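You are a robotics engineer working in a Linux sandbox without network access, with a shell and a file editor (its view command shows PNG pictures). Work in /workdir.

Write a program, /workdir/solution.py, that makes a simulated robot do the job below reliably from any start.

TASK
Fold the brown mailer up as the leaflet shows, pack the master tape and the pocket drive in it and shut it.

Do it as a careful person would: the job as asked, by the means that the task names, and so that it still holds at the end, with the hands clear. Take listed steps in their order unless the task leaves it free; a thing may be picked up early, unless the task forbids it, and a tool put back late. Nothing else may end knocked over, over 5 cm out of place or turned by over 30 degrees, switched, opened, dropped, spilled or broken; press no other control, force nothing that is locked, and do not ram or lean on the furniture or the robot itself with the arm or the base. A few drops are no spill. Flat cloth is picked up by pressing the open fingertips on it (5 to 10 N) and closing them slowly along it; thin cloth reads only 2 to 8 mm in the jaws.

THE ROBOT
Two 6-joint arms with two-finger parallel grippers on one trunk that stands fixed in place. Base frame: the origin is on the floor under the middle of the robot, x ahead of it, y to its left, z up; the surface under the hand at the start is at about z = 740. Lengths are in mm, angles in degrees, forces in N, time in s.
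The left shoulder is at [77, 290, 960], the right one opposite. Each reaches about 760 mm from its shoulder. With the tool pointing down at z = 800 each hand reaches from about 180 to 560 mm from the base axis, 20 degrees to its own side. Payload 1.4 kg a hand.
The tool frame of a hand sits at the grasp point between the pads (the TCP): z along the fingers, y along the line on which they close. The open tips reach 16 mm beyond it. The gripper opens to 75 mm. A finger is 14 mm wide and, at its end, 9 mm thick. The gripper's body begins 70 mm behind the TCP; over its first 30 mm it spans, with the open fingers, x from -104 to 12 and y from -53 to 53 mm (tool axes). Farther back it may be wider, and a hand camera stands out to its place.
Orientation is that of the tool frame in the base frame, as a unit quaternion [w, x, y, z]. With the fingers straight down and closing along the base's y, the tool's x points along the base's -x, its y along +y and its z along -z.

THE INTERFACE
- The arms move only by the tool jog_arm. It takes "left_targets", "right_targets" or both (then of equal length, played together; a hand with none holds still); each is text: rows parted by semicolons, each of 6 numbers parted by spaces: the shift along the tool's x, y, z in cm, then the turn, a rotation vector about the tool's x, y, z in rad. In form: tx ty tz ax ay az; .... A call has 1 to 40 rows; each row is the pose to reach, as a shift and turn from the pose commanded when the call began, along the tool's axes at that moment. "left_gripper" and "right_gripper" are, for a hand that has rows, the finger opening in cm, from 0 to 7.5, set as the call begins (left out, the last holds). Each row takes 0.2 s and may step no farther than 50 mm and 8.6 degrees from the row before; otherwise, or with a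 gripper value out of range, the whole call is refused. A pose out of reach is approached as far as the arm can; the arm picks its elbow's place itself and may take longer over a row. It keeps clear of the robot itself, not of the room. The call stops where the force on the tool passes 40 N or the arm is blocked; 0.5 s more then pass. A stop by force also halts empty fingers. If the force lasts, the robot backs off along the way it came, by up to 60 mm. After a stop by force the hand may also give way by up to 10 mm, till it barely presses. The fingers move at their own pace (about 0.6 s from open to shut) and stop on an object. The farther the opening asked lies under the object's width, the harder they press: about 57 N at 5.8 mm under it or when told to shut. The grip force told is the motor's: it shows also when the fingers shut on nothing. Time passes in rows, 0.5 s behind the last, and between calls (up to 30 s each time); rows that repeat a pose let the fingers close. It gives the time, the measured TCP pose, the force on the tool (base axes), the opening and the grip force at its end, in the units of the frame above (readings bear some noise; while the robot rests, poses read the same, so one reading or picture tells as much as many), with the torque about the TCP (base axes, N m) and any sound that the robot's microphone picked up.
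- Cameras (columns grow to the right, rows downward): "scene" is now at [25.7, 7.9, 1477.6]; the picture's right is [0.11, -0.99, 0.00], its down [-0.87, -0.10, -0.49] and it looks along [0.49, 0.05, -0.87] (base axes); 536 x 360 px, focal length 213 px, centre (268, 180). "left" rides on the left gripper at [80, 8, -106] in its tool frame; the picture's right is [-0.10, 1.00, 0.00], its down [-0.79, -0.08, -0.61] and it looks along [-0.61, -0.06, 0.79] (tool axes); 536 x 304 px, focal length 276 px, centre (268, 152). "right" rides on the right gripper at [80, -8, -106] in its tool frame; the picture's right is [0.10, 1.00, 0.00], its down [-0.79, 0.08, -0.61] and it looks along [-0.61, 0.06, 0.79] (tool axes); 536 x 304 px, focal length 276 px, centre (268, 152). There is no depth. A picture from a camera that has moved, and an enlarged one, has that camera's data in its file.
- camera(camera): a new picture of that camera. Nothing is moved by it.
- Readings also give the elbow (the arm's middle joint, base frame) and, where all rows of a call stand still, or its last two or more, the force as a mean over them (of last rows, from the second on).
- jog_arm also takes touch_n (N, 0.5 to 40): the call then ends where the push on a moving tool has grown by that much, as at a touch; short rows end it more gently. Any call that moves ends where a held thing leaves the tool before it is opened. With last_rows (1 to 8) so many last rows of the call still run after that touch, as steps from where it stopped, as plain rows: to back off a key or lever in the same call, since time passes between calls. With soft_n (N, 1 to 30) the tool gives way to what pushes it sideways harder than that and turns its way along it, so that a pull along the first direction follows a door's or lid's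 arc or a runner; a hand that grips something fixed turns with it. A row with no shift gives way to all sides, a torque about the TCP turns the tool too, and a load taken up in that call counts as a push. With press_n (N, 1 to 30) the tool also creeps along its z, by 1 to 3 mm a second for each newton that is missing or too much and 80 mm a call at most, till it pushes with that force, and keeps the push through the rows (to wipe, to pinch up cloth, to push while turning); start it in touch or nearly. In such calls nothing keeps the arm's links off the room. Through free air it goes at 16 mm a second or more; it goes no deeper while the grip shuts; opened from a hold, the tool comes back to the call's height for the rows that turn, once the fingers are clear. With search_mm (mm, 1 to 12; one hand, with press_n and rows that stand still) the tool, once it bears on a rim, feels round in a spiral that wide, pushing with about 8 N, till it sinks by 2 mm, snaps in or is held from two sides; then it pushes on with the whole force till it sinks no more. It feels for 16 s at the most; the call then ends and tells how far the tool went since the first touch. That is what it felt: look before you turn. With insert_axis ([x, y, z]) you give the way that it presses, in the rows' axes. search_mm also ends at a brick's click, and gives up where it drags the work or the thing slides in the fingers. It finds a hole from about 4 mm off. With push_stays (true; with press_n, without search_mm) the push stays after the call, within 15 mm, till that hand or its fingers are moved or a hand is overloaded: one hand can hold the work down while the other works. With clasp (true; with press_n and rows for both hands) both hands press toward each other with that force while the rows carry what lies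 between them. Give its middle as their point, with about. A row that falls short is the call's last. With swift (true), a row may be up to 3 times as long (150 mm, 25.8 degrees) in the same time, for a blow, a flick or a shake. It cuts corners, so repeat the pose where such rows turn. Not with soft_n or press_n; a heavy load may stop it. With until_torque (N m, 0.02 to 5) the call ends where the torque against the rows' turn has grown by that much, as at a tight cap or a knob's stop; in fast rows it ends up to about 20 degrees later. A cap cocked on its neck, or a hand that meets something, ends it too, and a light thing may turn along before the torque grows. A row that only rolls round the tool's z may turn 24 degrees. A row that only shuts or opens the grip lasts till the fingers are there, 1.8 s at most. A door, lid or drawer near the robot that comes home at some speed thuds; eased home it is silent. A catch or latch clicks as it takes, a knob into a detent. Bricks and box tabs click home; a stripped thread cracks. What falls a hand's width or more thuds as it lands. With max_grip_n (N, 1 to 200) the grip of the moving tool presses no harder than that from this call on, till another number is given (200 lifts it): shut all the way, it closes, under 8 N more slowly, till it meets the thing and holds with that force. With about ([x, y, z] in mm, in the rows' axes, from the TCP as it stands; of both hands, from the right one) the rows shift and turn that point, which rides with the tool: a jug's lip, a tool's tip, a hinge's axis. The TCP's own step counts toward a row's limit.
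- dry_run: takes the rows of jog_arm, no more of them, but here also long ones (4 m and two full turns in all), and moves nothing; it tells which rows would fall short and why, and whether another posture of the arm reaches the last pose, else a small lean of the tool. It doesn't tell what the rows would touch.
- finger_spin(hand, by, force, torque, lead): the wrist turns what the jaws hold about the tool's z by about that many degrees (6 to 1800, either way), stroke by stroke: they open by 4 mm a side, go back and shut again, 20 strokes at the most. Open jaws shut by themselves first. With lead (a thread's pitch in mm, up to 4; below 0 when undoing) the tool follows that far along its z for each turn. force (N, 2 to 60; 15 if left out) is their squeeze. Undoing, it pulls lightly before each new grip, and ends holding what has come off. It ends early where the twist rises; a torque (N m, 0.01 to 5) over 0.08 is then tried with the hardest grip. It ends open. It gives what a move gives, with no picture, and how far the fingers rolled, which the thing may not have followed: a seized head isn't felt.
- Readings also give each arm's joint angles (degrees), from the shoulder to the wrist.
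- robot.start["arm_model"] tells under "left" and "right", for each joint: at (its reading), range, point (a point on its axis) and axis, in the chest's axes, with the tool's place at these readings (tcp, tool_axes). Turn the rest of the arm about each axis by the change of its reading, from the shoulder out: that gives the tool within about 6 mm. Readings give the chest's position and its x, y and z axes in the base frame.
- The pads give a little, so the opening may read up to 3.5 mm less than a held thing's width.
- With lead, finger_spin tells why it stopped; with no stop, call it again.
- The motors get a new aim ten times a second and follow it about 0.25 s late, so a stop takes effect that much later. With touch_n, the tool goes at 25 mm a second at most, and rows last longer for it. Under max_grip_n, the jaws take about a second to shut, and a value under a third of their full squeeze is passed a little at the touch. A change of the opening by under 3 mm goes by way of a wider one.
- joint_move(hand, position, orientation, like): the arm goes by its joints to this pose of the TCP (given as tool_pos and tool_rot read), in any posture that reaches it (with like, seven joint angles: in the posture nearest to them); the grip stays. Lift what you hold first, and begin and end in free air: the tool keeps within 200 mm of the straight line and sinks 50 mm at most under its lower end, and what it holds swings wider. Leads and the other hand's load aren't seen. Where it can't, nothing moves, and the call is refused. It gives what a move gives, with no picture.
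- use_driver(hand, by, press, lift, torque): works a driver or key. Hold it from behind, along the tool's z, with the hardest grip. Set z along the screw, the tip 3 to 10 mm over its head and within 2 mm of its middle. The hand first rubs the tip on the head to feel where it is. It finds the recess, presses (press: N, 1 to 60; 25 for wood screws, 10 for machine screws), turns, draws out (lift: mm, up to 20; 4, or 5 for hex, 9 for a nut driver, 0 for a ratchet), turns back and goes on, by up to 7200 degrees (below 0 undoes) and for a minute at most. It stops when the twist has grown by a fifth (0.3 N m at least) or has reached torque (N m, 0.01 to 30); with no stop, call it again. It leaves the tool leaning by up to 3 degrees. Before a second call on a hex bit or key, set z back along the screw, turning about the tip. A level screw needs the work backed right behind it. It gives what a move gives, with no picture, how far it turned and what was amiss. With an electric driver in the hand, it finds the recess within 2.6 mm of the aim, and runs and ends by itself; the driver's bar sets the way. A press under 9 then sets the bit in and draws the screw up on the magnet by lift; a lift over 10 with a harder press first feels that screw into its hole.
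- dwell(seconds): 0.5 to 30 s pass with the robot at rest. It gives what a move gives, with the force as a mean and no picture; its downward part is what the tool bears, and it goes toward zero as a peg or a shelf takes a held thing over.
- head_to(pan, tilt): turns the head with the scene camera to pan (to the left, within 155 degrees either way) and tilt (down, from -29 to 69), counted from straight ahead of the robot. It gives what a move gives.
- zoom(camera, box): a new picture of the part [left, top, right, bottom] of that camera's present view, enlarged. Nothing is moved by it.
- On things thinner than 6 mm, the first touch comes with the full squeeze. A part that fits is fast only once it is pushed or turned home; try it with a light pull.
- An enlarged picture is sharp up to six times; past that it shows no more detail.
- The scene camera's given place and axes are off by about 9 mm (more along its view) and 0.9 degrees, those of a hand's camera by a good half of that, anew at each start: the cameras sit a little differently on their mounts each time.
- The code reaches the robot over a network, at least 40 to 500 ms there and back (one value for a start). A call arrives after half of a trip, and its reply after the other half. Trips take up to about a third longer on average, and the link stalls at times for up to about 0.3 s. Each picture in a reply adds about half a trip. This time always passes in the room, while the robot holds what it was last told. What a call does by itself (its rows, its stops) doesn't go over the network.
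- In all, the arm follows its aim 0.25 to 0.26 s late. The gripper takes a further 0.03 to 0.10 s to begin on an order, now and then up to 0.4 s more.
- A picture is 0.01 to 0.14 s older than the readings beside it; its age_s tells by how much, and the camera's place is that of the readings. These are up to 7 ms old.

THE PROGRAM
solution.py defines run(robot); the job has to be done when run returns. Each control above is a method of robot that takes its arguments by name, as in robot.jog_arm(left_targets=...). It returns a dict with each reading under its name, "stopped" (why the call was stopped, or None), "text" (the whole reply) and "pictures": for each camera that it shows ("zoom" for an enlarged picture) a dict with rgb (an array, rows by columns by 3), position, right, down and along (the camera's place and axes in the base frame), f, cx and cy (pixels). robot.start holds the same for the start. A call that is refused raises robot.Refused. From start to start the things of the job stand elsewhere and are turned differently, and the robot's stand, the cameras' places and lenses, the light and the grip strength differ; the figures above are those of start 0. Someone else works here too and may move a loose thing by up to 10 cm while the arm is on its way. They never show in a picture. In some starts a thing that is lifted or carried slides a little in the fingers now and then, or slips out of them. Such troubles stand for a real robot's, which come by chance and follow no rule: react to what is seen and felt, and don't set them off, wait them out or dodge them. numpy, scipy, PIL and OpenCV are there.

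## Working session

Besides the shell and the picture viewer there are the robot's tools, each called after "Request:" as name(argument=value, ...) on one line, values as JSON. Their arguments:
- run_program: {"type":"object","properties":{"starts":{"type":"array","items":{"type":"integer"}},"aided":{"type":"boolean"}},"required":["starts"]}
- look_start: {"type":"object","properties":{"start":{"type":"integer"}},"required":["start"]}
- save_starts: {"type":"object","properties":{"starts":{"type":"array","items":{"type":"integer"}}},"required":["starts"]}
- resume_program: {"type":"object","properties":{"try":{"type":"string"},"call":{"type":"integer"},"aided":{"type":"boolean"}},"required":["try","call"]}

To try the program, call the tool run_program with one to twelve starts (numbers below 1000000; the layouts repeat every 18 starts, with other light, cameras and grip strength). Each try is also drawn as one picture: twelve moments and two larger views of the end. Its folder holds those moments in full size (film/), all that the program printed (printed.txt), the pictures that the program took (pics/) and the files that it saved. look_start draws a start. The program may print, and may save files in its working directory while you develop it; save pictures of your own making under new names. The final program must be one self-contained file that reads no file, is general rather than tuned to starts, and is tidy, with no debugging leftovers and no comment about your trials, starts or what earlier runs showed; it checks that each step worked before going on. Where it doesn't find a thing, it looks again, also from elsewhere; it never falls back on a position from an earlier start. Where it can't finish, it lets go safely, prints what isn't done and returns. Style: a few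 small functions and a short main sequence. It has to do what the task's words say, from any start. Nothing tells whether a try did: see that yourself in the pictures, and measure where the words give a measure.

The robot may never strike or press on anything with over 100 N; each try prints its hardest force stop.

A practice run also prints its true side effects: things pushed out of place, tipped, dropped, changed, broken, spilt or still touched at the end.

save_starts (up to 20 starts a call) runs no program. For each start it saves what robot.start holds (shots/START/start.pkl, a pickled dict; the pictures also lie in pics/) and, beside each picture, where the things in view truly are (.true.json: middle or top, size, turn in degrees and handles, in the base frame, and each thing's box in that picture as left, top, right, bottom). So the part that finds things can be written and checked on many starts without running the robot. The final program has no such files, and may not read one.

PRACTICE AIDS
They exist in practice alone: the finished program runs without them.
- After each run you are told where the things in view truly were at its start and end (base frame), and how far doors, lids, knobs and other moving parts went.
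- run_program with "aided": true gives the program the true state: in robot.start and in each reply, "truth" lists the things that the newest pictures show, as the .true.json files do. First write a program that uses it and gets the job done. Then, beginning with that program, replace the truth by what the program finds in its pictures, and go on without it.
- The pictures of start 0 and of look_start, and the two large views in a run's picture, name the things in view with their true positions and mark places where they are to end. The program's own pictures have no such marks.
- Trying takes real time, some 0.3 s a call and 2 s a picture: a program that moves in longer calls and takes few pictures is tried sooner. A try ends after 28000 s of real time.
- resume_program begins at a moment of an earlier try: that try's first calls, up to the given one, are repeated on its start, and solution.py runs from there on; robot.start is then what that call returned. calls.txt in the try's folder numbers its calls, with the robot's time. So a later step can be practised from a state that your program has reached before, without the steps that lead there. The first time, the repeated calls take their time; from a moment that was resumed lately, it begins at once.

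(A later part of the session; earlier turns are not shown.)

```bash
cd /workdir; ls; wc -l src/*; cat dev/mk.sh; cat dev/m17.py; cat src/x_dev.py
```

```text
dev
loc
pics
runs
shots
solution.py
src
start0
  280 src/a_core.py
  100 src/b_model.py
  160 src/c_see.py
  114 src/d_table.py
  270 src/m_job.py
   73 src/n_step.py
   90 src/o_place.py
  206 src/o_things.py
  278 src/p_fold.py
  168 src/p_lid.py
  115 src/x_dev.py
 1854 total
#!/bin/bash
# usage: dev/mk.sh main.py [RUN MARK]  (development build with truth helpers; STATE = the mark of that run)
cd /workdir; (cat src/a_core.py src/b_model.py src/c_see.py src/d_table.py dev/model.py src/m_job.py src/x_dev.py src/n_step.py src/o_*.py src/p_*.py
if [ -n "$2" ]; then python3 -c "
import pickle,glob,sys
f=sorted(glob.glob('runs/$2*/marks.pkl'))[-1]; s=pickle.load(open(f,'rb'))['$3']; print('STATE =',repr(s)); print('resume',f,s[1]['calls'][1],file=sys.stderr)"; else echo "STATE = None"; fi
cat "$1") > solution.py
python3 dev/names.py
def main(job):
    clear_space(job)
    place_blank(job)
    mark(job, 'placed')
    fold_walls(job)
    pack(job)
    mark(job, 'packed')
    close_up_lid(job)
    job.hands.dwell(10); look(job); report(job, 'end', 'fw bw l tf llw rlw'); shot(job, rad=110)


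# ---- development helpers (truth based)
import pickle
np.set_printoptions(precision=1, suppress=True, linewidth=200)
TRUTH, MARGIN, MARKS, CALLS = {}, {}, {}, [0]
def SIM(r): return type(r).__name__ == 'Sim'
import builtins
def print(*a): builtins.print(*a, file=LOG or None, flush=True)
LOG = None
VAR = 0
def say(*a): print(*a)
def ini(n): return ''.join(w[0] for w in n.split())
_note = Hands.note
def _dev_note(self, reply):
    CALLS[0] += 1
    for t in TRUTH.values(): t['old'] = 1
    for t in reply.get('truth') or []:
        TRUTH[t['name'].replace('brown mailer ', '')] = dict(t)
    self.last = reply if 'time_s' in reply else getattr(self, 'last', {})
    if reply.get('stopped'): print('STOPPED', reply['stopped'])
    if LOG and not reply.get('pictures'): open('replies.txt', 'a').write('#%d sent %s\n%s\n' % (CALLS[0], [a.sent(-TIP * Z).round() for a in self.arm.values()], reply['text']))
    for line in reply['text'].split('\n'):
        if not line.startswith(('time_s', 'left_', 'right_', 'chest', 'head pan', 'stops so', 'stopped', 'picture', 'left joints allow', 'right joints allow')) and line.strip() and not reply.get('pictures'): print('  TEXT#%d' % CALLS[0], line[:330])
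    return _note(self, reply)
Hands.note = _dev_note
def _dev_check(self, arm, q, miss):
    m = np.degrees(np.minimum(q - arm.limits[0], arm.limits[1] - q))
    if miss > 1 and miss >= MARGIN.get(arm.name, (0,))[0]: MARGIN[arm.name] = (round(miss), np.degrees(q).round().astype(int).tolist())
    if miss > 25: raise Failed('a pose is out of reach of the %s hand' % arm.name)
Hands.check = _dev_check
_loaded = Arm.loaded
def _dev_loaded(self, pose, push, q):
    out = _loaded(self, pose, push, q); t = np.degrees(self.forward(out[1])[1][:3].T @ push / 1000 / STIFFNESS)
    if np.abs(t).max() > 13.5: MARGIN['trail ' + self.name] = max(MARGIN.get('trail ' + self.name, 0), round(float(np.abs(t).max()), 1))
    return out
Arm.loaded = _dev_loaded
def tru(k):
    for n, t in TRUTH.items():
        if ini(n) == k and 'now' in t: return ('%.1f%s' if k.endswith('wt') else '%.0f%s') % (t['now'], '?' if 'old' in t else '')
    return '-'
def report(job, tag, names='', *sides):
    m = TRUTH.get('brown mailer'); r = job.robot
    s = '%-9s #%d t=%.0f ' % (tag, CALLS[0], job.hands.last.get('time_s', 0))
    if m: s += 'box %s %.0f/%s%s ' % (np.round(m['centre']).astype(int), m['yaw'], m['tilt'], '?' if 'old' in m else '')
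    s += ' '.join('%s=%s' % (k, tru(k)) for k in names.split())
    for side in sides:
        a = job.hands.arm[side]; s += ' %s %s F %s op %.1f' % (a.name[0].upper(), job.now(side).p, job.box.R.T @ a.force(), a.opening)
        if tag.startswith(('rock', 'stroke')): s += ' g %s lean %.1f' % (job.hands.last.get(a.name + '_grasp_force'), np.degrees(np.arcsin(job.now(side).R[2, 1])))
    if MARGIN: s += ' LIMIT %s' % MARGIN; MARGIN.clear()
    if SIM(r):
        if getattr(r, 'guard', (99,))[0] < 25: s += ' GUARD %.0f %s' % r.guard
        r.guard = (99, '')
        if r.hits: s += ' HITS ' + ', '.join('%s|%s %.0f' % (*k, v) for k, v in r.hits.items()); r.hits = {}
        if getattr(r, 'near', 0): s += ' NEAR ' + ' '.join('%s|%s' % k + ('' if k[0][2:] == 'f' else ':%.0f' % v) for k, v in sorted(r.near.items())); r.near = {}
        if getattr(r, 'showc', 0): s += ' C ' + ', '.join('%s|%s %.1f' % (*k, v) for k, v in r.contacts().items())
        if getattr(r, 'auto', 0): r.snap(tag)
    if not (SIM(r) and getattr(r, 'quiet', 0)): print(s)
def looked(job, picture=None):
    m = TRUTH.get('brown mailer')
    s = 'look      #%d fit %.2f box %s %.1f' % (CALLS[0], job.fit, job.box.p, job.box.yaw)
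    if m and 'old' not in m: job.off = vec(*(job.box.p[:2] - m['centre'][:2]), job.box.p[2] - 740)
    if m: s += ' err %s %.1f tilt %s' % (job.box.p[:2] - m['centre'][:2], wrap(job.box.yaw - m['yaw']), m['tilt'])
    if not (SIM(job.robot) and getattr(job.robot, 'quiet', 0)): print(s, ' '.join('%s=%.0f(%s)' % (ini(n), a, tru(ini(n))) for n, a in job.angle.items() if abs(a) > 4))
    if picture is not None:
        frames = picture.seen(job.panels()); im = np.uint8(picture.rgb[..., ::-1] * (.8 + .2 * picture.free[..., None]))
        for u, v in Edges(picture, frames).pixels(frames): im[int(round(v)) % 360, int(round(u)) % 536] = (0, 255, 0)
        cv2.imwrite('look%03d.png' % CALLS[0], im)
        pickle.dump((picture.rgb.astype(np.uint8), picture.free.astype(np.uint8), picture.camera.p, picture.camera.R, picture.f, picture.centre, job.box.p, job.box.R, job.angle, {k: dict(v) for k, v in TRUTH.items()}), open('look%03d.pkl' % CALLS[0], 'wb'))
_hinit = Hands.__init__
def _dev_init(self, robot):
    robot.start.setdefault('arm_model', MODEL)
    robot.start.setdefault('chest position', [0, 0, 960]); robot.start.setdefault('chest axes', np.eye(3))
    global LOG
    if not SIM(robot): LOG = open('log.txt', 'w')
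    _hinit(self, robot); self.last = robot.start
Hands.__init__ = _dev_init
def shot(job, point=(0, 0, 30), rad=150):
    if not SIM(job.robot): job.scene_picture(job.box(vec(*point) + CUBE * (rad, rad, 0)))
def hshot(job, side):
    if not SIM(job.robot): keep(job, job.hand_picture(side), 'hand')
def _pack(v): return ('F', v.p.tolist(), v.R.tolist()) if isinstance(v, Frame) else ('A', v.tolist()) if isinstance(v, np.ndarray) else ('D', {k: _pack(x) for k, x in v.items()}) if isinstance(v, dict) else ('V', float(v) if isinstance(v, np.floating) else v)
def _unpack(v): return Frame(*v[1:]) if v[0] == 'F' else np.array(v[1]) if v[0] == 'A' else {k: _unpack(x) for k, x in v[1].items()} if v[0] == 'D' else v[1]
def state(job):
    return _pack(dict(calls=CALLS[0], job={k: v for k, v in vars(job).items() if k not in ('robot', 'hands', 'scene', 'views', 'gripping', 'table')},
                      scene=job.scene and dict(camera=job.scene.camera, f=job.scene.f, centre=job.scene.centre),
                      arms={s: {k: getattr(a, k) for k in ('sent', 'aim', 'push', 'offset', 'shift', 'mount')} for s, a in job.hands.arm.items()}))
def mark(job, name):
    if SIM(job.robot): pickle.dump((job.robot.save(), state(job)), open(f'/workdir/loc/{name}.pkl', 'wb')); return
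    MARKS[name] = state(job); pickle.dump(MARKS, open('marks.pkl', 'wb')); print('MARK', name, CALLS[0])
def resumed(robot, st):
    job = Job(robot); st = _unpack(st); vars(job).update(st['job']); CALLS[0] = st['calls']
    for s, d in st['arms'].items(): vars(job.hands.arm[s]).update(d)
    if st['scene']: job.scene = Picture.__new__(Picture); vars(job.scene).update(st['scene'])
    return job
def saw(job, picture, name, score, item):
    t = TRUTH.get(name); s = 'saw       #%d %s %.2f %s %.0f' % (CALLS[0], name, score, item.p, item.yaw)
    if t: s += ' err %s %.0f tilt %s%s' % (item.p[:2] - t['centre'][:2], wrap(2 * (item.yaw - t['yaw'])) / 2, t['tilt'], '?' if 'old' in t else '')
    print(s); keep(job, picture, 'item')
def keep(job, picture, tag):
    if not SIM(job.robot): pickle.dump((picture.rgb.astype(np.uint8), picture.free.astype(np.uint8), picture.camera.p, picture.camera.R, picture.f, picture.centre, job.box.p, job.box.R, job.angle, {k: dict(v) for k, v in TRUTH.items()}), open('%s%03d.pkl' % (tag, CALLS[0]), 'wb'))
def start_up(robot):
    if STATE: return resumed(robot, STATE)
    if SIM(robot): return resume(robot, os.environ['M']) if 'M' in os.environ else fresh(robot)
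    job = Job(robot)
    survey(job)
    look(job); keep(job, job.scene, 'scene')
    pickle.dump(vars(job.table), open('table.pkl', 'wb'))
    return job
def run(robot):
    job = None
    try: job = start_up(robot); main(job); print('DONE')
    except (Failed, robot.Refused) as e:
        print('GAVE UP', type(e).__name__, e)
        if job: withdraw(job)
```

```bash
cd /workdir; cat src/a_core.py src/b_model.py
```

```text
"""Fold the brown mailer, pack the master tape and the pocket drive, and shut it.

Lengths are in mm, angles in degrees and forces in N. The mailer's frame has its origin on the table
under the middle of its floor, X along its length, Y toward the lid and Z up. A side is +1 (right) or -1.
"""
import re
from contextlib import suppress

import cv2
import numpy as np
from scipy.spatial.transform import Rotation

X, Y, Z = np.eye(3)
NAME = {1: 'right', -1: 'left'}
STIFFNESS = np.array([80, 80, 80, 10, 10, 10.])  # of the joints, N m per rad
FLEX = .055  # a loaded link gives way by this share of its joint's trail, and the readings don't show it
CUBE = np.mgrid[-1:2:2, -1:2:2, -1:2:2].reshape(3, -1).T
JOINTS = [0, 1, 3, 4, 5, 6]  # the third of the seven readings is no real joint
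TIP = 16.  # the fingertips lie this far beyond the TCP


class Failed(Exception):
    """A step did not work and can't be put right."""


def vec(*values):
    return np.array(values, float)


def turn(axis, degrees=None):
    """The rotation about an axis, or the one given by a rotation vector in rad."""
    axis = np.asarray(axis, float)
    return cv2.Rodrigues(axis if degrees is None else axis * np.radians(degrees))[0]


def rotvec(R):
    return Rotation.from_matrix(R).as_rotvec()


def wrap(degrees):
    return (degrees + 180) % 360 - 180


def sin(degrees):
    return np.sin(np.radians(degrees))


def cos(degrees):
    return np.cos(np.radians(degrees))


def hand(side, out=0, near=0, roll=0):
    """A hand pointing down with its camera toward the mailer's front, then rolled (camera outward)
    and leant outward and toward the front."""
    lean = turn(np.radians([near, side * out, 0]))
    return lean @ turn(Z, side * roll) @ np.array([-Y, -X, -Z]).T


class Frame:
    """A place and a rotation."""

    def __init__(self, p=(0, 0, 0), R=np.eye(3)):
        self.p, self.R = np.array(p, float), np.array(R, float)

    def __call__(self, points):
        return np.asarray(points, float) @ self.R.T + self.p

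    def __matmul__(self, other):
        return Frame(self(other.p), self.R @ other.R)

    def inverse(self):
        return Frame(-self.R.T @ self.p, self.R.T)

    def toward(self, other, share):
        return Frame(self.p + (other.p - self.p) * share, self.R @ turn(rotvec(self.R.T @ other.R) * share))

    def gap(self, other):
        return np.linalg.norm(self.p - other.p), np.degrees(np.linalg.norm(rotvec(self.R.T @ other.R)))

    @property
    def yaw(self):
        return np.degrees(np.arctan2(self.R[1, 0], self.R[0, 0]))


class Arm:
    """One arm's kinematics. Its poses are those of the point between the fingertips."""

    def __init__(self, side, reading, model):
        self.side, self.name = side, NAME[side]
        chest = Frame(reading['chest position'], np.array(reading['chest axes']).T)
        self.at = np.radians(model['at'])[JOINTS]
        self.limits = np.radians(np.add(model['range'], (.5, -.5)))[JOINTS].T
        self.limits[0, 2] = np.radians(25)  # a straight elbow might flip over
        self.points = chest(model['point'])[JOINTS]
        axes = (np.array(model['axis']) @ chest.R.T)[JOINTS]
        self.axes = axes / np.linalg.norm(axes, axis=1)[:, None]
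        tool = Rotation.from_matrix(np.array(model['tool_axes']).T).as_matrix()
        self.home = chest @ Frame(model['tcp'], tool) @ Frame(TIP * Z)
        self.offset = np.zeros(6)  # from the joints' readings to their true angles
        self.shift = np.zeros(3)  # from where the arm is told to stand to where it does
        self.mount = Frame()  # from where the hand's camera is told to sit to where it does
        self.read(reading)
        self.settle()

    def read(self, reading):
        w, x, y, z = reading[self.name + '_tool_rot']
        self.pose = Frame(reading[self.name + '_tool_pos'], Rotation.from_quat([x, y, z, w]).as_matrix()) @ Frame(TIP * Z)
        self.q = self.solve(self.pose, np.radians(reading[self.name + '_joint angles'])[JOINTS])[0]
        self.opening = reading[self.name + '_opening']

    def settle(self):
        """Takes the present pose as what the motors were last told."""
        self.sent = self.pose
        self.aim, self.push = self.true_pose(), np.zeros(3)

    def links(self, q):
        """The pose at these joint angles, and a point and the axis of each joint."""
        link, points, axes = Frame(), [], []
        for point, axis, angle in zip(self.points, self.axes, q - self.at):
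            points.append(link(point))
            axes.append(link.R @ axis)
            R = turn(axis * angle)
            link = link @ Frame(point - R @ point, R)
        return link @ self.home, np.array(points), np.array(axes)

    def forward(self, q):
        """The pose and the Jacobian at these joint angles."""
        pose, points, axes = self.links(q)
        return pose, np.vstack([np.cross(axes, pose.p - points).T, axes.T])

    def solve(self, pose, q):
        """The joint angles near q for a pose, and by how much they miss it. At a joint's limit the hand's rotation gives way first."""
        weight = vec(1, 1, 1, 40, 40, 40)
        for _ in range(40):
            now, J = self.forward(q)
            miss, J = weight * np.r_[pose.p - now.p, rotvec(pose.R @ now.R.T)], J * weight[:, None]
            for _ in range(2):
                step = np.linalg.solve(J.T @ J + (4 + 20 * np.linalg.norm(miss)) * np.eye(6), J.T @ miss)
                J = J * ~((q <= self.limits[0]) & (step < 0) | (q >= self.limits[1]) & (step > 0))
            q = np.clip(q + step, *self.limits)
            if np.abs(step).max() < 1e-4:
                break
        return q, np.linalg.norm(miss)

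    def loaded(self, pose, push, q):
        """What to tell the soft joints so that they push with a force at a true pose."""
        q, miss = self.solve(Frame(-self.shift) @ pose, q)
        trail = self.forward(q)[1][:3].T @ push / 1000 / STIFFNESS
        return self.links(np.clip(q - self.offset + (1 + FLEX) * trail, *self.limits))[0], q, miss

    def trail(self):
        return self.solve(self.sent, self.q)[0] - self.q

    def force(self):
        """The force with which the fingertips push, from how far the joints trail."""
        weight = vec(1, 1, 1, 6, 6, 6)
        lever = self.forward(self.q)[1][:3].T * weight[:, None] / 1000
        return np.linalg.lstsq(lever, STIFFNESS * self.trail() * weight, rcond=None)[0]

    def true_pose(self):
        return Frame(self.shift) @ self.links(self.q + self.offset - FLEX * self.trail())[0]

    def fingers(self):
        """Points whose hulls cover the fingers and the palm."""
        pose = self.true_pose()
        corners = (7, -6, 8), (7, 8, 8), (-12, -6, 6), (-12, 8, 6), (16, -6, -75), (16, 32, -75), (-70, -6, -60), (-70, 32, -60)
        return [pose([(x, side * (self.opening / 2 + y), z) for x, y, z in corners]) for side in NAME] \
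            + [pose((-45, 0, -88) + CUBE * (60, 75, 12))]

    def parts(self):
        """Points whose hulls cover the whole arm."""
        pose, joints = self.true_pose(), self.links(self.q + self.offset)[1] + self.shift
        rods = [(joints[1], joints[2], 48), (joints[2], joints[3], 40), (joints[3], joints[4], 48),
                (joints[4], pose((-44, 0, -120)), 36), (pose((0, 0, -135)), pose((85, 0, -128)), 18)]
        return self.fingers() + [np.r_[a + CUBE * radius, b + CUBE * radius] for a, b, radius in rods]


def at(point, R, push=(0, 0, 0)):
    """A waypoint: where the fingertips go, how the hand stands and with what force it pushes."""
    return Frame(point, R), np.array(push, float)


class Hands:
    """Moves both arms along waypoints."""

    def __init__(self, robot):
        self.robot = robot
        self.arm = {side: Arm(side, robot.start, robot.start['arm_model'][name]) for side, name in NAME.items()}
        self.clicks = 0
        self.lost = True  # whether the motors' aim may differ from what they were last told

    def note(self, reply):
        if 'left_tool_pos' in reply:
            for arm in self.arm.values():
                arm.read(reply)
        self.clicks += 'click' in reply['text']
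        return reply

    def plan(self, arm, way, frame, speed):
        """Rows (told pose, meant pose, force) through the waypoints."""
        rows, q, last, last_push, told = [], arm.q, arm.aim, arm.push, arm.sent
        for pose, push in way:
            pose, push = frame @ pose, frame.R @ push
            shift, angle = last.gap(pose)
            count = max(shift / (speed / 5), angle / 6.5, np.linalg.norm(push - last_push) / 5, .1)
            for share in np.linspace(0, 1, int(np.ceil(count)) + 1)[1:]:
                meant, force = last.toward(pose, share), last_push + (push - last_push) * share
                before, (target, q, miss) = q, arm.loaded(meant, force, q)
                self.check(arm, q, miss)
                shift, angle = told.gap(target)
                parts = int(max(shift / 42, angle / 8, np.abs(q - before).max() / .16)) + 1
                rows += [(told.toward(target, (i + 1) / parts), meant, force) for i in range(parts)]
                told = target
            last, last_push = pose, push
        return rows

    def check(self, arm, q, miss):
        if miss > 25:
            raise Failed('a pose is out of reach of the %s hand' % arm.name)

    def move(self, ways, frame=Frame(), speed=100, grip=None):
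        """Takes the hands through their waypoints together."""
        rows = {side: self.plan(self.arm[side], way, frame, speed) for side, way in ways.items()}
        count = max(len(r) for r in rows.values())
        rows = {side: [r[i * len(r) // count] for i in range(count)] for side, r in rows.items()}
        first, lack = 0, 0
        while first < count:
            reply = self.jog({side: own[first:first + 40] for side, own in rows.items()}, grip)
            short = re.search(r'row (\d+):.*short by ([\d.]+) mm', reply['text'])  # such a row is its call's last
            last = min(count, first + (int(short[1]) if short else 40))
            for side, own in rows.items():
                arm = self.arm[side]
                arm.sent, arm.aim, arm.push = own[last - 1]
            if reply['stopped']:
                return self.go_on(reply['stopped'], {side: own[first:] for side, own in rows.items()}, speed)
            first, lack = last, lack + (float(short[2]) + 1 if short else 0)
            self.lost |= lack > 0
            if lack > 20 and first < count:
                raise Failed('a move fell short')

    def jog(self, rows, grip):
        call = {}
        for side, own in rows.items():
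            arm = self.arm[side]
            steps = [(arm.sent @ Frame(-TIP * Z)).inverse() @ row[0] @ Frame(-TIP * Z) for row in own]
            call[arm.name + '_targets'] = '; '.join('%.3f %.3f %.3f %.5f %.5f %.5f' % (*s.p / 10, *rotvec(s.R)) for s in steps)
            if grip is not None:
                call[arm.name + '_gripper'] = grip / 10
        return self.note(self.robot.jog_arm(**call))

    def go_on(self, why, rows, speed):
        """After a stop both arms go slack. A move that stopped only because card slid from the fingers is taken up again."""
        ways = {side: [(arm.aim, arm.push)] for side, arm in self.arm.items()}
        for arm in self.arm.values():
            arm.settle()
        self.lost = True
        row = re.search(r'row (\d+).*left the tool', why)
        if not row:
            raise Failed('a move was stopped')
        self.move({**ways, **{side: [r[1:] for r in own[int(row[1]) - 1:]] for side, own in rows.items()}}, speed=speed)

    def grip(self, side, opening, force=200):
        """Opens or shuts the fingers while the hand stands still, and gives the opening that they come to."""
        reply = self.note(self.robot.jog_arm(**{NAME[side] + '_targets': '0 0 0 0 0 0', NAME[side] + '_gripper': opening / 10}, max_grip_n=force))
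        if reply['stopped']:
            self.go_on(reply['stopped'], {}, 100)
        return self.arm[side].opening

    def dwell(self, seconds):
        self.note(self.robot.dwell(seconds=seconds))

    def recover(self):
        """Tells both arms anew where to be, in the base frame. They must be in free air."""
        for arm in self.arm.values() if self.lost else ():
            tcp = arm.sent @ Frame(-TIP * Z)
            x, y, z, w = Rotation.from_matrix(tcp.R).as_quat().tolist()
            like = np.insert(np.degrees(arm.q), 2, 0).tolist()
            with suppress(self.robot.Refused):
                self.note(self.robot.joint_move(hand=arm.name, position=tcp.p.tolist(), orientation=[w, x, y, z], like=like))
        self.lost = False


def flip(points, sx=1, sy=1):
    return [(x * sx, y * sy) for x, y in points]


def whole(half):
    return half + flip(half, -1)[::-1]


def blank():
    """Each panel of the mailer: its parent, a point of its crease, the crease's axis and its flat outline."""
    ear = [(80, 55), (123, 55), (127, 59), (127, 94), (102, 109), (80, 110.4)]
    wing = [(72, 115), (79, 116), (90, 120.5), (99, 126.5), (107, 134), (116, 145), (124, 157), (124, 187.5), (72, 205.5)]
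    notch = [(11 * cos(a), 11 * sin(a) - 112.3) for a in (0, 30, 60, 90)]
    panels = {'floor': (None, (0, 0), X, whole([(80, -51.5), (83.3, -51.5), (83.3, 51.5), (80, 51.5)])),
              'front wall': ('floor', (0, -51.5), -X, whole([(80, -51.5), (80, -112.3)] + notch)),
              'back wall': ('floor', (0, 51.5), X, whole([(80, 51.5), (80, 112.3)])),
              'lid': ('back wall', (0, 112.3), X, whole([(72, 112.3), (72, 212.3)])),
              'tuck flap': ('lid', (0, 212.3), X, whole([(67.5, 212.3), (67.5, 251), (65.5, 259), (60, 265), (52, 267)]))}
    for side, name in NAME.items():
        for part, parent, outline in (
                ('front ear', 'front wall', flip(ear, 1, -1)), ('back ear', 'back wall', ear), ('lid wing', 'lid', wing),
                ('outer wall', 'floor', [(83.3, -51.5), (89, -53), (144.3, -53), (144.3, 53), (89, 53), (83.3, 51.5)]),
                ('wall top', name + ' outer wall', [(144.3, -49), (151.1, -49), (151.1, 49), (144.3, 49)]),
                ('inner wall', name + ' wall top', [(151.1, -49), (209.5, -45.5), (209.5, 45.5), (151.1, 49)])):
            panels[name + ' ' + part] = (parent, (side * outline[0][0], 0), -side * Y, flip(outline, side))
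    return panels


PANELS = blank()
SLOTS = [flip([(74, -11), (78.5, -11), (78.5, 11), (74, 11)], side) for side in NAME]
GRID = vec(220, 120)  # the flat blank is drawn in half millimetres from this far left and in front of the origin


def side_parts(side):
    return [NAME[side] + part for part in (' outer wall', ' wall top', ' inner wall')]


def draw_blank():
    labels = np.full((800, 880), -1, np.int16)
    for label, outline in [*enumerate(p[3] for p in PANELS.values()), *((-1, slot) for slot in SLOTS)]:
        cv2.fillPoly(labels, [np.int32((outline + GRID) * 32)], label, shift=4)
    return labels


LABELS = draw_blank()


def panel_at(flat):
    """The number of the panel at each point of the flat blank, or -1."""
    u, v = np.clip(np.nan_to_num((flat[..., :2] + GRID) * 2 + .5), 0, (879, 799)).astype(int).T
    return LABELS[v, u].T


def along_outline(outline, step):
    """Points along an outline, with their outward normals."""
    outline = np.array(outline, float)
    outline = outline if cv2.contourArea(np.float32(outline), True) > 0 else outline[::-1]
    for a, b in zip(outline, np.roll(outline, -1, axis=0)):
        length = np.linalg.norm(b - a)
        count = round(length / step)
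        for i in range(count):
            yield vec(*(a + (b - a) * (i + .5) / count), 0), vec(b[1] - a[1], a[0] - b[0], 0) / length


def panel_edges():
    """Points round the panels: their panels, places, outward normals and the panels beyond them (-1 at a cut edge)."""
    edges = [(i, p, n, panel_at(p + 1.2 * n)) for i, panel in enumerate(PANELS.values()) for p, n in along_outline(panel[3], 4)]
    edges += [(0, p, -n, -1) for slot in SLOTS for p, n in along_outline(slot, 2.2)]
    return [np.array(column) for column in zip(*edges)]


EDGE_PANEL, EDGE_POINT, EDGE_NORMAL, EDGE_BEYOND = panel_edges()
CUT = EDGE_BEYOND < 0


def panel_frames(angle):
    """For each panel, the frame that takes its flat middle plane to its place in the folded mailer."""
    frames = {None: Frame(1.5 * Z)}
    for name, (parent, point, axis, _) in PANELS.items():
        R, point = turn(axis, angle.get(name, 0)), vec(*point, 0)
        frames[name] = frames[parent] @ Frame(point - R @ point, R)
    return {name: frames[name] for name in PANELS}


def corners(angle):
    return np.concatenate([frame(np.insert(PANELS[name][3], 2, 0, axis=1)) for name, frame in panel_frames(angle).items()])


def hidden(points, eye, frames):
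    """Which of the points a panel hides from the eye."""
    behind = np.zeros(len(points), bool)
    for label, frame in enumerate(frames):
        start, end = frame.inverse()(eye), frame.inverse()(points)
        for height in (-1.2, 1.2):
            share = (start[2] - height) / (start[2] - end[:, 2] + 1e-9)
            behind |= (share > 0) & (share < 1) & (panel_at(start + share[:, None] * (end - start)) == label) \
                & ((1 - share) * np.linalg.norm(end - start, axis=1) > 1.5)
    return behind
```

```bash
cd /workdir; cat src/c_see.py src/d_table.py
```

```text
class Picture:
    """A camera's picture and the camera's place as it is told."""

    def __init__(self, data):
        self.rgb = np.float32(data['rgb'])
        axes = np.array([data['right'], data['down'], data['along']], float).T
        self.camera = Frame(data['position'], Rotation.from_matrix(axes).as_matrix())
        self.f, self.centre = data['f'], vec(data['cx'], data['cy']) - .5
        self.free = np.ones(self.rgb.shape[:2], np.float32)  # 0 where the robot is in the way
        self.slopes = {}
        self.brown = np.log((self.rgb[..., 0] + 10) / (self.rgb[..., 2] + 10))  # low on the table, highest on upright card
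        self.light = np.log(self.rgb.mean(axis=2) + 10)

    def project(self, points):
        """The pixels of points that are given in the camera's frame."""
        return self.centre + self.f * points[..., :2] / np.maximum(points[..., 2:], 10)

    def seen(self, frames):
        return [self.camera.inverse() @ frame for frame in frames]

    def block(self, hulls):
        """Marks what lies behind these parts of the robot as hidden."""
        for points in map(self.camera.inverse(), hulls):
            if points[:, 2].min() > 15:
                cv2.fillConvexPoly(self.free, cv2.convexHull(np.int32(self.project(points))), 0)

    def on_plane(self, pixels, height):
        """Where the rays through these pixels meet a level plane."""
        rays = np.insert((pixels - self.centre) / self.f, 2, 1, axis=-1) @ self.camera.R.T
        return self.camera.p + rays * (height - self.camera.p[2]) / rays[..., 2:]

    def contrast(self, pixels, normals, blur):
        """How strongly the card's brown, or else its brightness, falls off at the pixels, along the normals."""
        if blur not in self.slopes:
            smooth = cv2.GaussianBlur(np.dstack([self.brown, .3 * self.light]), (0, 0), blur)
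            self.slopes[blur] = [cv2.Sobel(smooth, -1, *order) * self.free[..., None] * blur / 3.2 for order in ((1, 0), (0, 1))]
        dx, dy = (sample(slope, pixels) for slope in self.slopes[blur])
        across, along = -dx * normals[..., :1] - dy * normals[..., 1:], dx * normals[..., 1:] - dy * normals[..., :1]
        return np.tanh(np.maximum(across - .7 * np.abs(along), 0).max(axis=-1) / .25)


def sample(image, pixels):
    flat = np.float32(pixels).reshape(len(pixels), -1, 2)
    return cv2.remap(image, flat, None, cv2.INTER_LINEAR).reshape(pixels.shape[:-1] + image.shape[2:])


def nudge(values):
    """The frame for a shift in mm and a turn in degrees."""
    return Frame(values[:3], turn(np.radians(values[3:6])))


class Edges:
    """The points on the mailer's edges that a camera should see. The frames take the panels into the camera's frame."""

    def __init__(self, picture, frames):
        self.picture = picture
        eyes = np.array([frame.inverse().p for frame in frames])[EDGE_PANEL] - EDGE_POINT
        face, rim = 1.5 * np.sign(eyes[:, 2:]) * Z, CUT & ((eyes * EDGE_NORMAL).sum(axis=1) > 0)
        self.panel, self.point = EDGE_PANEL, EDGE_POINT + np.where(rim[:, None], -face, face)
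        points = self.place(frames)
        pixels = picture.project(points)
        along, out = (picture.project(self.place(frames, step)) - pixels for step in (np.cross(EDGE_NORMAL, Z), EDGE_NORMAL))
        self.normal = along[:, ::-1] * (1, -1) / (np.linalg.norm(along, axis=1)[:, None] + 1e-9)
        self.normal *= np.sign((self.normal * out).sum(axis=1))[:, None]
        axes = np.array([picture.camera.R @ frame.R[:, 2] for frame in frames])
        own, other = axes[EDGE_PANEL], axes[EDGE_BEYOND]
        outline = (other * (points @ picture.camera.R.T)).sum(axis=1) * face[:, 2] > 0
        crease = ((own * other).sum(axis=1) < .8) & (outline | (np.abs(own[:, 2]) < np.abs(other[:, 2]) - .3))
        self.keep((CUT | crease) & (points[:, 2] > 40) & (sample(picture.free, pixels) > .5) & ~hidden(points, np.zeros(3), frames)
                  & (np.linalg.norm(along, axis=1) * points[:, 2] > .35 * picture.f))

    def keep(self, chosen):
        self.panel, self.point, self.normal = self.panel[chosen], self.point[chosen], self.normal[chosen]

    def place(self, frames, step=0):
        R, p = np.array([f.R for f in frames]), np.array([f.p for f in frames])
        return np.einsum('nij,nj->ni', R[self.panel], self.point + step) + p[self.panel]

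    def pixels(self, frames):
        return self.picture.project(self.place(frames))

    def score(self, frames, shifts, blur):
        """For each point and each shift of it in the picture, how well it lies on an edge."""
        return self.picture.contrast(self.pixels(frames)[:, None] + shifts, self.normal[:, None], blur)

    def match(self, frames, reach):
        """Looks for the edges in the picture, across their run."""
        steps = np.linspace(-reach, reach, 49)
        score = self.score(frames, steps[:, None] * self.normal[:, None], max(.8, reach / 8))
        best = (score * (1 - .4 * (steps / reach) ** 2)).argmax(axis=1)
        self.found = self.pixels(frames) + steps[best, None] * self.normal
        self.weight = score[np.arange(len(best)), best] * (np.abs(steps[best]) < reach)

    def misses(self, frames):
        return ((self.pixels(frames) - self.found) * self.normal).sum(axis=1) * self.weight


def adjust(misses, values, spread, tolerance, trust=None):
    """Robust least squares, where each value is thought to lie within its spread of zero."""
    for _ in range(5):
        miss = misses(values)
        J = np.array([(misses(values + step) - miss) / .01 for step in np.eye(len(values)) * .01]).T
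        weight = .3 / (1 + (miss / tolerance) ** 2) ** 2 / (trust or tolerance) ** 2
        values = values - np.linalg.solve(J.T * weight @ J + np.diag(spread ** -2.), J.T * weight @ miss + values / spread ** 2)
    return values


def fit(picture, frames_for, values, spread, reaches):
    """Changes the values till the model lies on the picture's edges. Gives them, and the edges."""
    for reach in reaches:
        edges = Edges(picture, frames_for(values))
        if len(edges.panel) < 20:
            raise Failed('the mailer is out of sight')
        edges.match(frames_for(values), reach)
        values = adjust(lambda v: edges.misses(frames_for(v)), values, spread, reach / 3)
    return values, edges


def aim_camera(picture, frames, reach=44):
    """The turn of the camera, in degrees, that roughly lays the model on the picture."""
    shifts = np.mgrid[-reach:reach + 1:2, -reach:reach + 1:2].reshape(2, -1).T
    best = (-1, None)
    for roll in range(-6, 7, 2):
        rolled = [Frame(R=turn(Z, roll)) @ frame for frame in frames]
        score = Edges(picture, rolled).score(rolled, shifts, 3).sum(axis=0)
        u, v = np.degrees(shifts[score.argmax()] / picture.f) * .85
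        best = max(best, (score.max(), (-v, u, roll)))
    return best[1]


def find_blank(picture, table):
    """The frame of the flat blank, from a search of the whole table."""
    grid = np.mgrid[50:800:4, -450:550:4].transpose(1, 2, 0)
    pixels = picture.project(picture.camera.inverse()(np.insert(grid, 2, table + 3, axis=2)))
    smooth = cv2.GaussianBlur(sample(picture.brown, pixels), (0, 0), 1.2)
    free = cv2.erode(sample(picture.free, pixels), np.ones((5, 5)))
    slope = np.array([cv2.Sobel(smooth, -1, *order) * free for order in ((0, 1), (1, 0))])
    slope /= np.linalg.norm(slope, axis=0) + .2
    best = (-np.inf,)
    for yaw in range(0, 360, 3):
        kernel = np.zeros((2, 141, 141), np.float32)
        rows, columns, _ = np.int32(EDGE_POINT[CUT] @ turn(Z, yaw).T / 4 + 70.5).T
        for axis in (0, 1):
            np.add.at(kernel[axis], (rows, columns), -EDGE_NORMAL[CUT] @ turn(Z, yaw)[axis])
        score = sum(cv2.filter2D(slope[axis], -1, kernel[axis], borderType=cv2.BORDER_CONSTANT) for axis in (0, 1))
        best = max(best, (score.max(), *grid.reshape(-1, 2)[score.argmax()], yaw))
    return Frame((*best[1:3], table), turn(Z, best[3]))


def find_fingertips(pictures, guesses):
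    """The pixels of the fingertips: the top of what is dark in all the pictures, near each guess."""
    bright = np.max([p.rgb.sum(axis=2) / np.median(p.rgb.sum(axis=2)) for p in pictures], axis=0)
    tips = []
    for u, v in np.int32(guesses) - 28:
        window = cv2.resize(bright[v:v + 56, u:u + 56], None, fx=4, fy=4)
        rows, columns = np.nonzero(window < np.percentile(window, (3, 70)).mean())
        tips.append((u + (columns[rows <= rows.min() + 6].mean() + .5) / 4 - .5, v + rows.min() / 4 - .5))
    return np.array(tips)


ITEMS = {'master tape': vec(80, 58, 17), 'pocket drive': vec(88, 46, 16)}
LOOKS = {'master tape': ((165, 45, 35), (0, -8), (39, 20)), 'pocket drive': ((52, 80, 130), (10, 0), (26, 12))}
GREY, CREAM = (100, 93, 82), (195, 168, 140)  # the table and the labels; LOOKS gives each body's colour and its label's middle and half size
CELL = 5  # of the table's map
SQUARE = vec(1, 1, 1, -1, -1, -1, -1, 1).reshape(4, 2)


def shades(rgb):
    """How far colours are redder than any brown, like the tape, and bluer than grey, like the drive, and how bright they are."""
    red, green, blue = np.log(np.float32(rgb) + 10).transpose(2, 0, 1)
    return np.dstack([np.maximum(red - 2 * green + blue - .05, 0), np.maximum(blue - red, 0), green * .7])


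def from_above(picture, image, middle, reach, step):
    """A view of a level square from above: its points, and the image at them."""
    points = middle + np.insert(np.mgrid[-reach:reach + 1:step, -reach:reach + 1:step], 2, 0, axis=0).T
    return points, sample(image, picture.project(picture.camera.inverse()(points)))


def item_pattern(name, yaw, foot, labelled):
    """An item as it looks from above, a pixel to the mm. Its lower face shows beside its top, shifted by foot."""
    colour, middle, half = LOOKS[name]
    image, R = np.full((116, 116, 3), GREY, np.uint8), turn(Z, yaw)[:2, :2].T
    top = SQUARE * (ITEMS[name][:2] / 2 - 1) @ R + 57.5
    cv2.fillConvexPoly(image, cv2.convexHull(np.int32(np.r_[top, top + foot] * 16)), colour, shift=4)
    if labelled:
        cv2.fillConvexPoly(image, np.int32(((SQUARE * half + middle) @ R + 57.5) * 16), CREAM, shift=4)
    return image


def match_item(picture, name, middle, reach, step, yaws, labelled):
    """How well an item's top fits at the best place within reach of a point, that place and its yaw."""
    size, eye = 116 // step, picture.camera.p - middle
    image = np.dstack([cv2.GaussianBlur(picture.rgb, (0, 0), .4 * step * picture.f / np.linalg.norm(eye)), picture.free])
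    points, view = from_above(picture, image, middle, reach + 58, step)
    view, seen = shades(view[..., :3]), view[..., 3] > .5
    view[~seen] = np.median(view[seen], axis=0) if seen.any() else 0
    disc = np.float32(np.hypot(*np.mgrid[:size, :size] - (size - 1) / 2) < size / 2)[..., None]

    def total(image, kernel):
        return cv2.matchTemplate(image, kernel, cv2.TM_CCORR)
    variance = total((view ** 2).sum(axis=2), disc) - sum(total(view[..., i], disc) ** 2 for i in range(3)) / disc.sum()
    coloured = np.clip(total(np.float32(view[..., list(ITEMS).index(name)] > .1), disc) * step ** 2 / 400, .2, 1)
    best = (-1,)
    for yaw in yaws:
        pattern = shades(cv2.resize(item_pattern(name, yaw, eye[:2] / eye[2] * ITEMS[name][2], labelled), (size, size), interpolation=cv2.INTER_AREA))
        pattern = (pattern - (pattern * disc).sum(axis=(0, 1)) / disc.sum()) * disc
        power = (pattern ** 2).sum()
        score = coloured * total(view, pattern) / np.sqrt(power * np.maximum(variance, power / 4))
        row, column = np.unravel_index(score.argmax(), score.shape)
        best = max(best, (score.max(), *points[row, column] + vec(1, 1, 0) * (size - 1) * step / 2, yaw))
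    return best[0], vec(*best[1:4]), best[4]


def find_item(picture, name, near, reach):
    """How well an item fits within reach of a point under it, whichever face is up, and the frame under its middle."""
    best = (-1, None)
    for labelled, trust in (True, 1), (False, .8):
        if best[0] < .6:
            _, top, yaw = match_item(picture, name, near + ITEMS[name] * Z, reach, 4, range(0, 360, 10), labelled)
            score, top, yaw = match_item(picture, name, top, 6, 1, yaw + np.arange(-12, 13, 1.5), labelled)
            if trust * score > best[0]:
                best = trust * score, Frame(top - ITEMS[name] * Z, turn(Z, yaw))
    return best


def depth(mask):
    """How far each cell of a map lies inside a region; below zero outside it."""
    inside, outside = (cv2.distanceTransform(np.uint8(cells), cv2.DIST_L2, 5) for cells in (mask, ~mask))
    return CELL * (inside - outside)


def hull(mask):
    return cv2.fillConvexPoly(np.zeros(mask.shape, np.uint8), cv2.convexHull(cv2.findNonZero(np.uint8(mask))), 1) > 0


class Table:
    """A map of the table. It is the even grey surface round the flat blank."""

    def __init__(self, picture, blank):
        layers = np.dstack([picture.brown, picture.light, picture.free])
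        self.points, view = from_above(picture, layers, vec(450, 0, blank.p[2]), 700, CELL)
        brown, light = (cv2.GaussianBlur(view[..., i], (0, 0), 1) for i in (0, 1))
        seen, from_card = depth(view[..., 2] > .5) > 15, -depth(panel_at(blank.inverse()(self.points)) >= 0)
        even = seen & (np.hypot(*np.gradient(light)) < .04) & (from_card > 10)
        rim = even & (from_card < 50)
        even &= brown < np.median(brown[rim]) + .2
        patches = cv2.connectedComponents(cv2.morphologyEx(np.uint8(even), cv2.MORPH_OPEN, np.ones((3, 3))))[1]
        bare = np.isin(patches, patches[rim & (patches > 0) & (np.abs(light - np.median(light[rim])) < .3)])
        top = hull(bare | (from_card < 0))
        self.edge = depth(top) + CELL
        self.gap = hull(top | (np.abs(self.points[..., :2]) < SHOULDER_PLATE[-1, :2]).all(axis=2)) & (self.edge < 20)  # between the table and the robot
        self.taken = (depth(~top | seen & ~bare & (from_card > 25)) > CELL) & (np.linalg.norm(self.points[..., :2], axis=2) > 480)

    def forget(self, point, radius):
        self.taken &= np.linalg.norm((self.points - point)[..., :2], axis=2) > radius

    def read(self, layer, points):
        return sample(layer, (points - self.points[0, 0])[..., :2] / CELL)

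    def inside(self, points):
        """How far points lie inside the table's edges."""
        return self.read(self.edge, points)

    def clear(self, points, aloft=False):
        """How far points lie from the walls and from what stands at the back of the table. Points aloft may lie beyond its front edge."""
        return self.read(-depth(self.taken & ~(self.gap & aloft)), points)

    def crop(self, picture):
        """Marks all but the table as hidden in a picture. The table may go on under the robot's shoulders."""
        points = picture.on_plane(np.indices(picture.free.shape[::-1]).T, self.points[0, 0, 2] + 10)
        picture.free *= self.inside(np.maximum(points, (250, -np.inf, 0))) > -12
```

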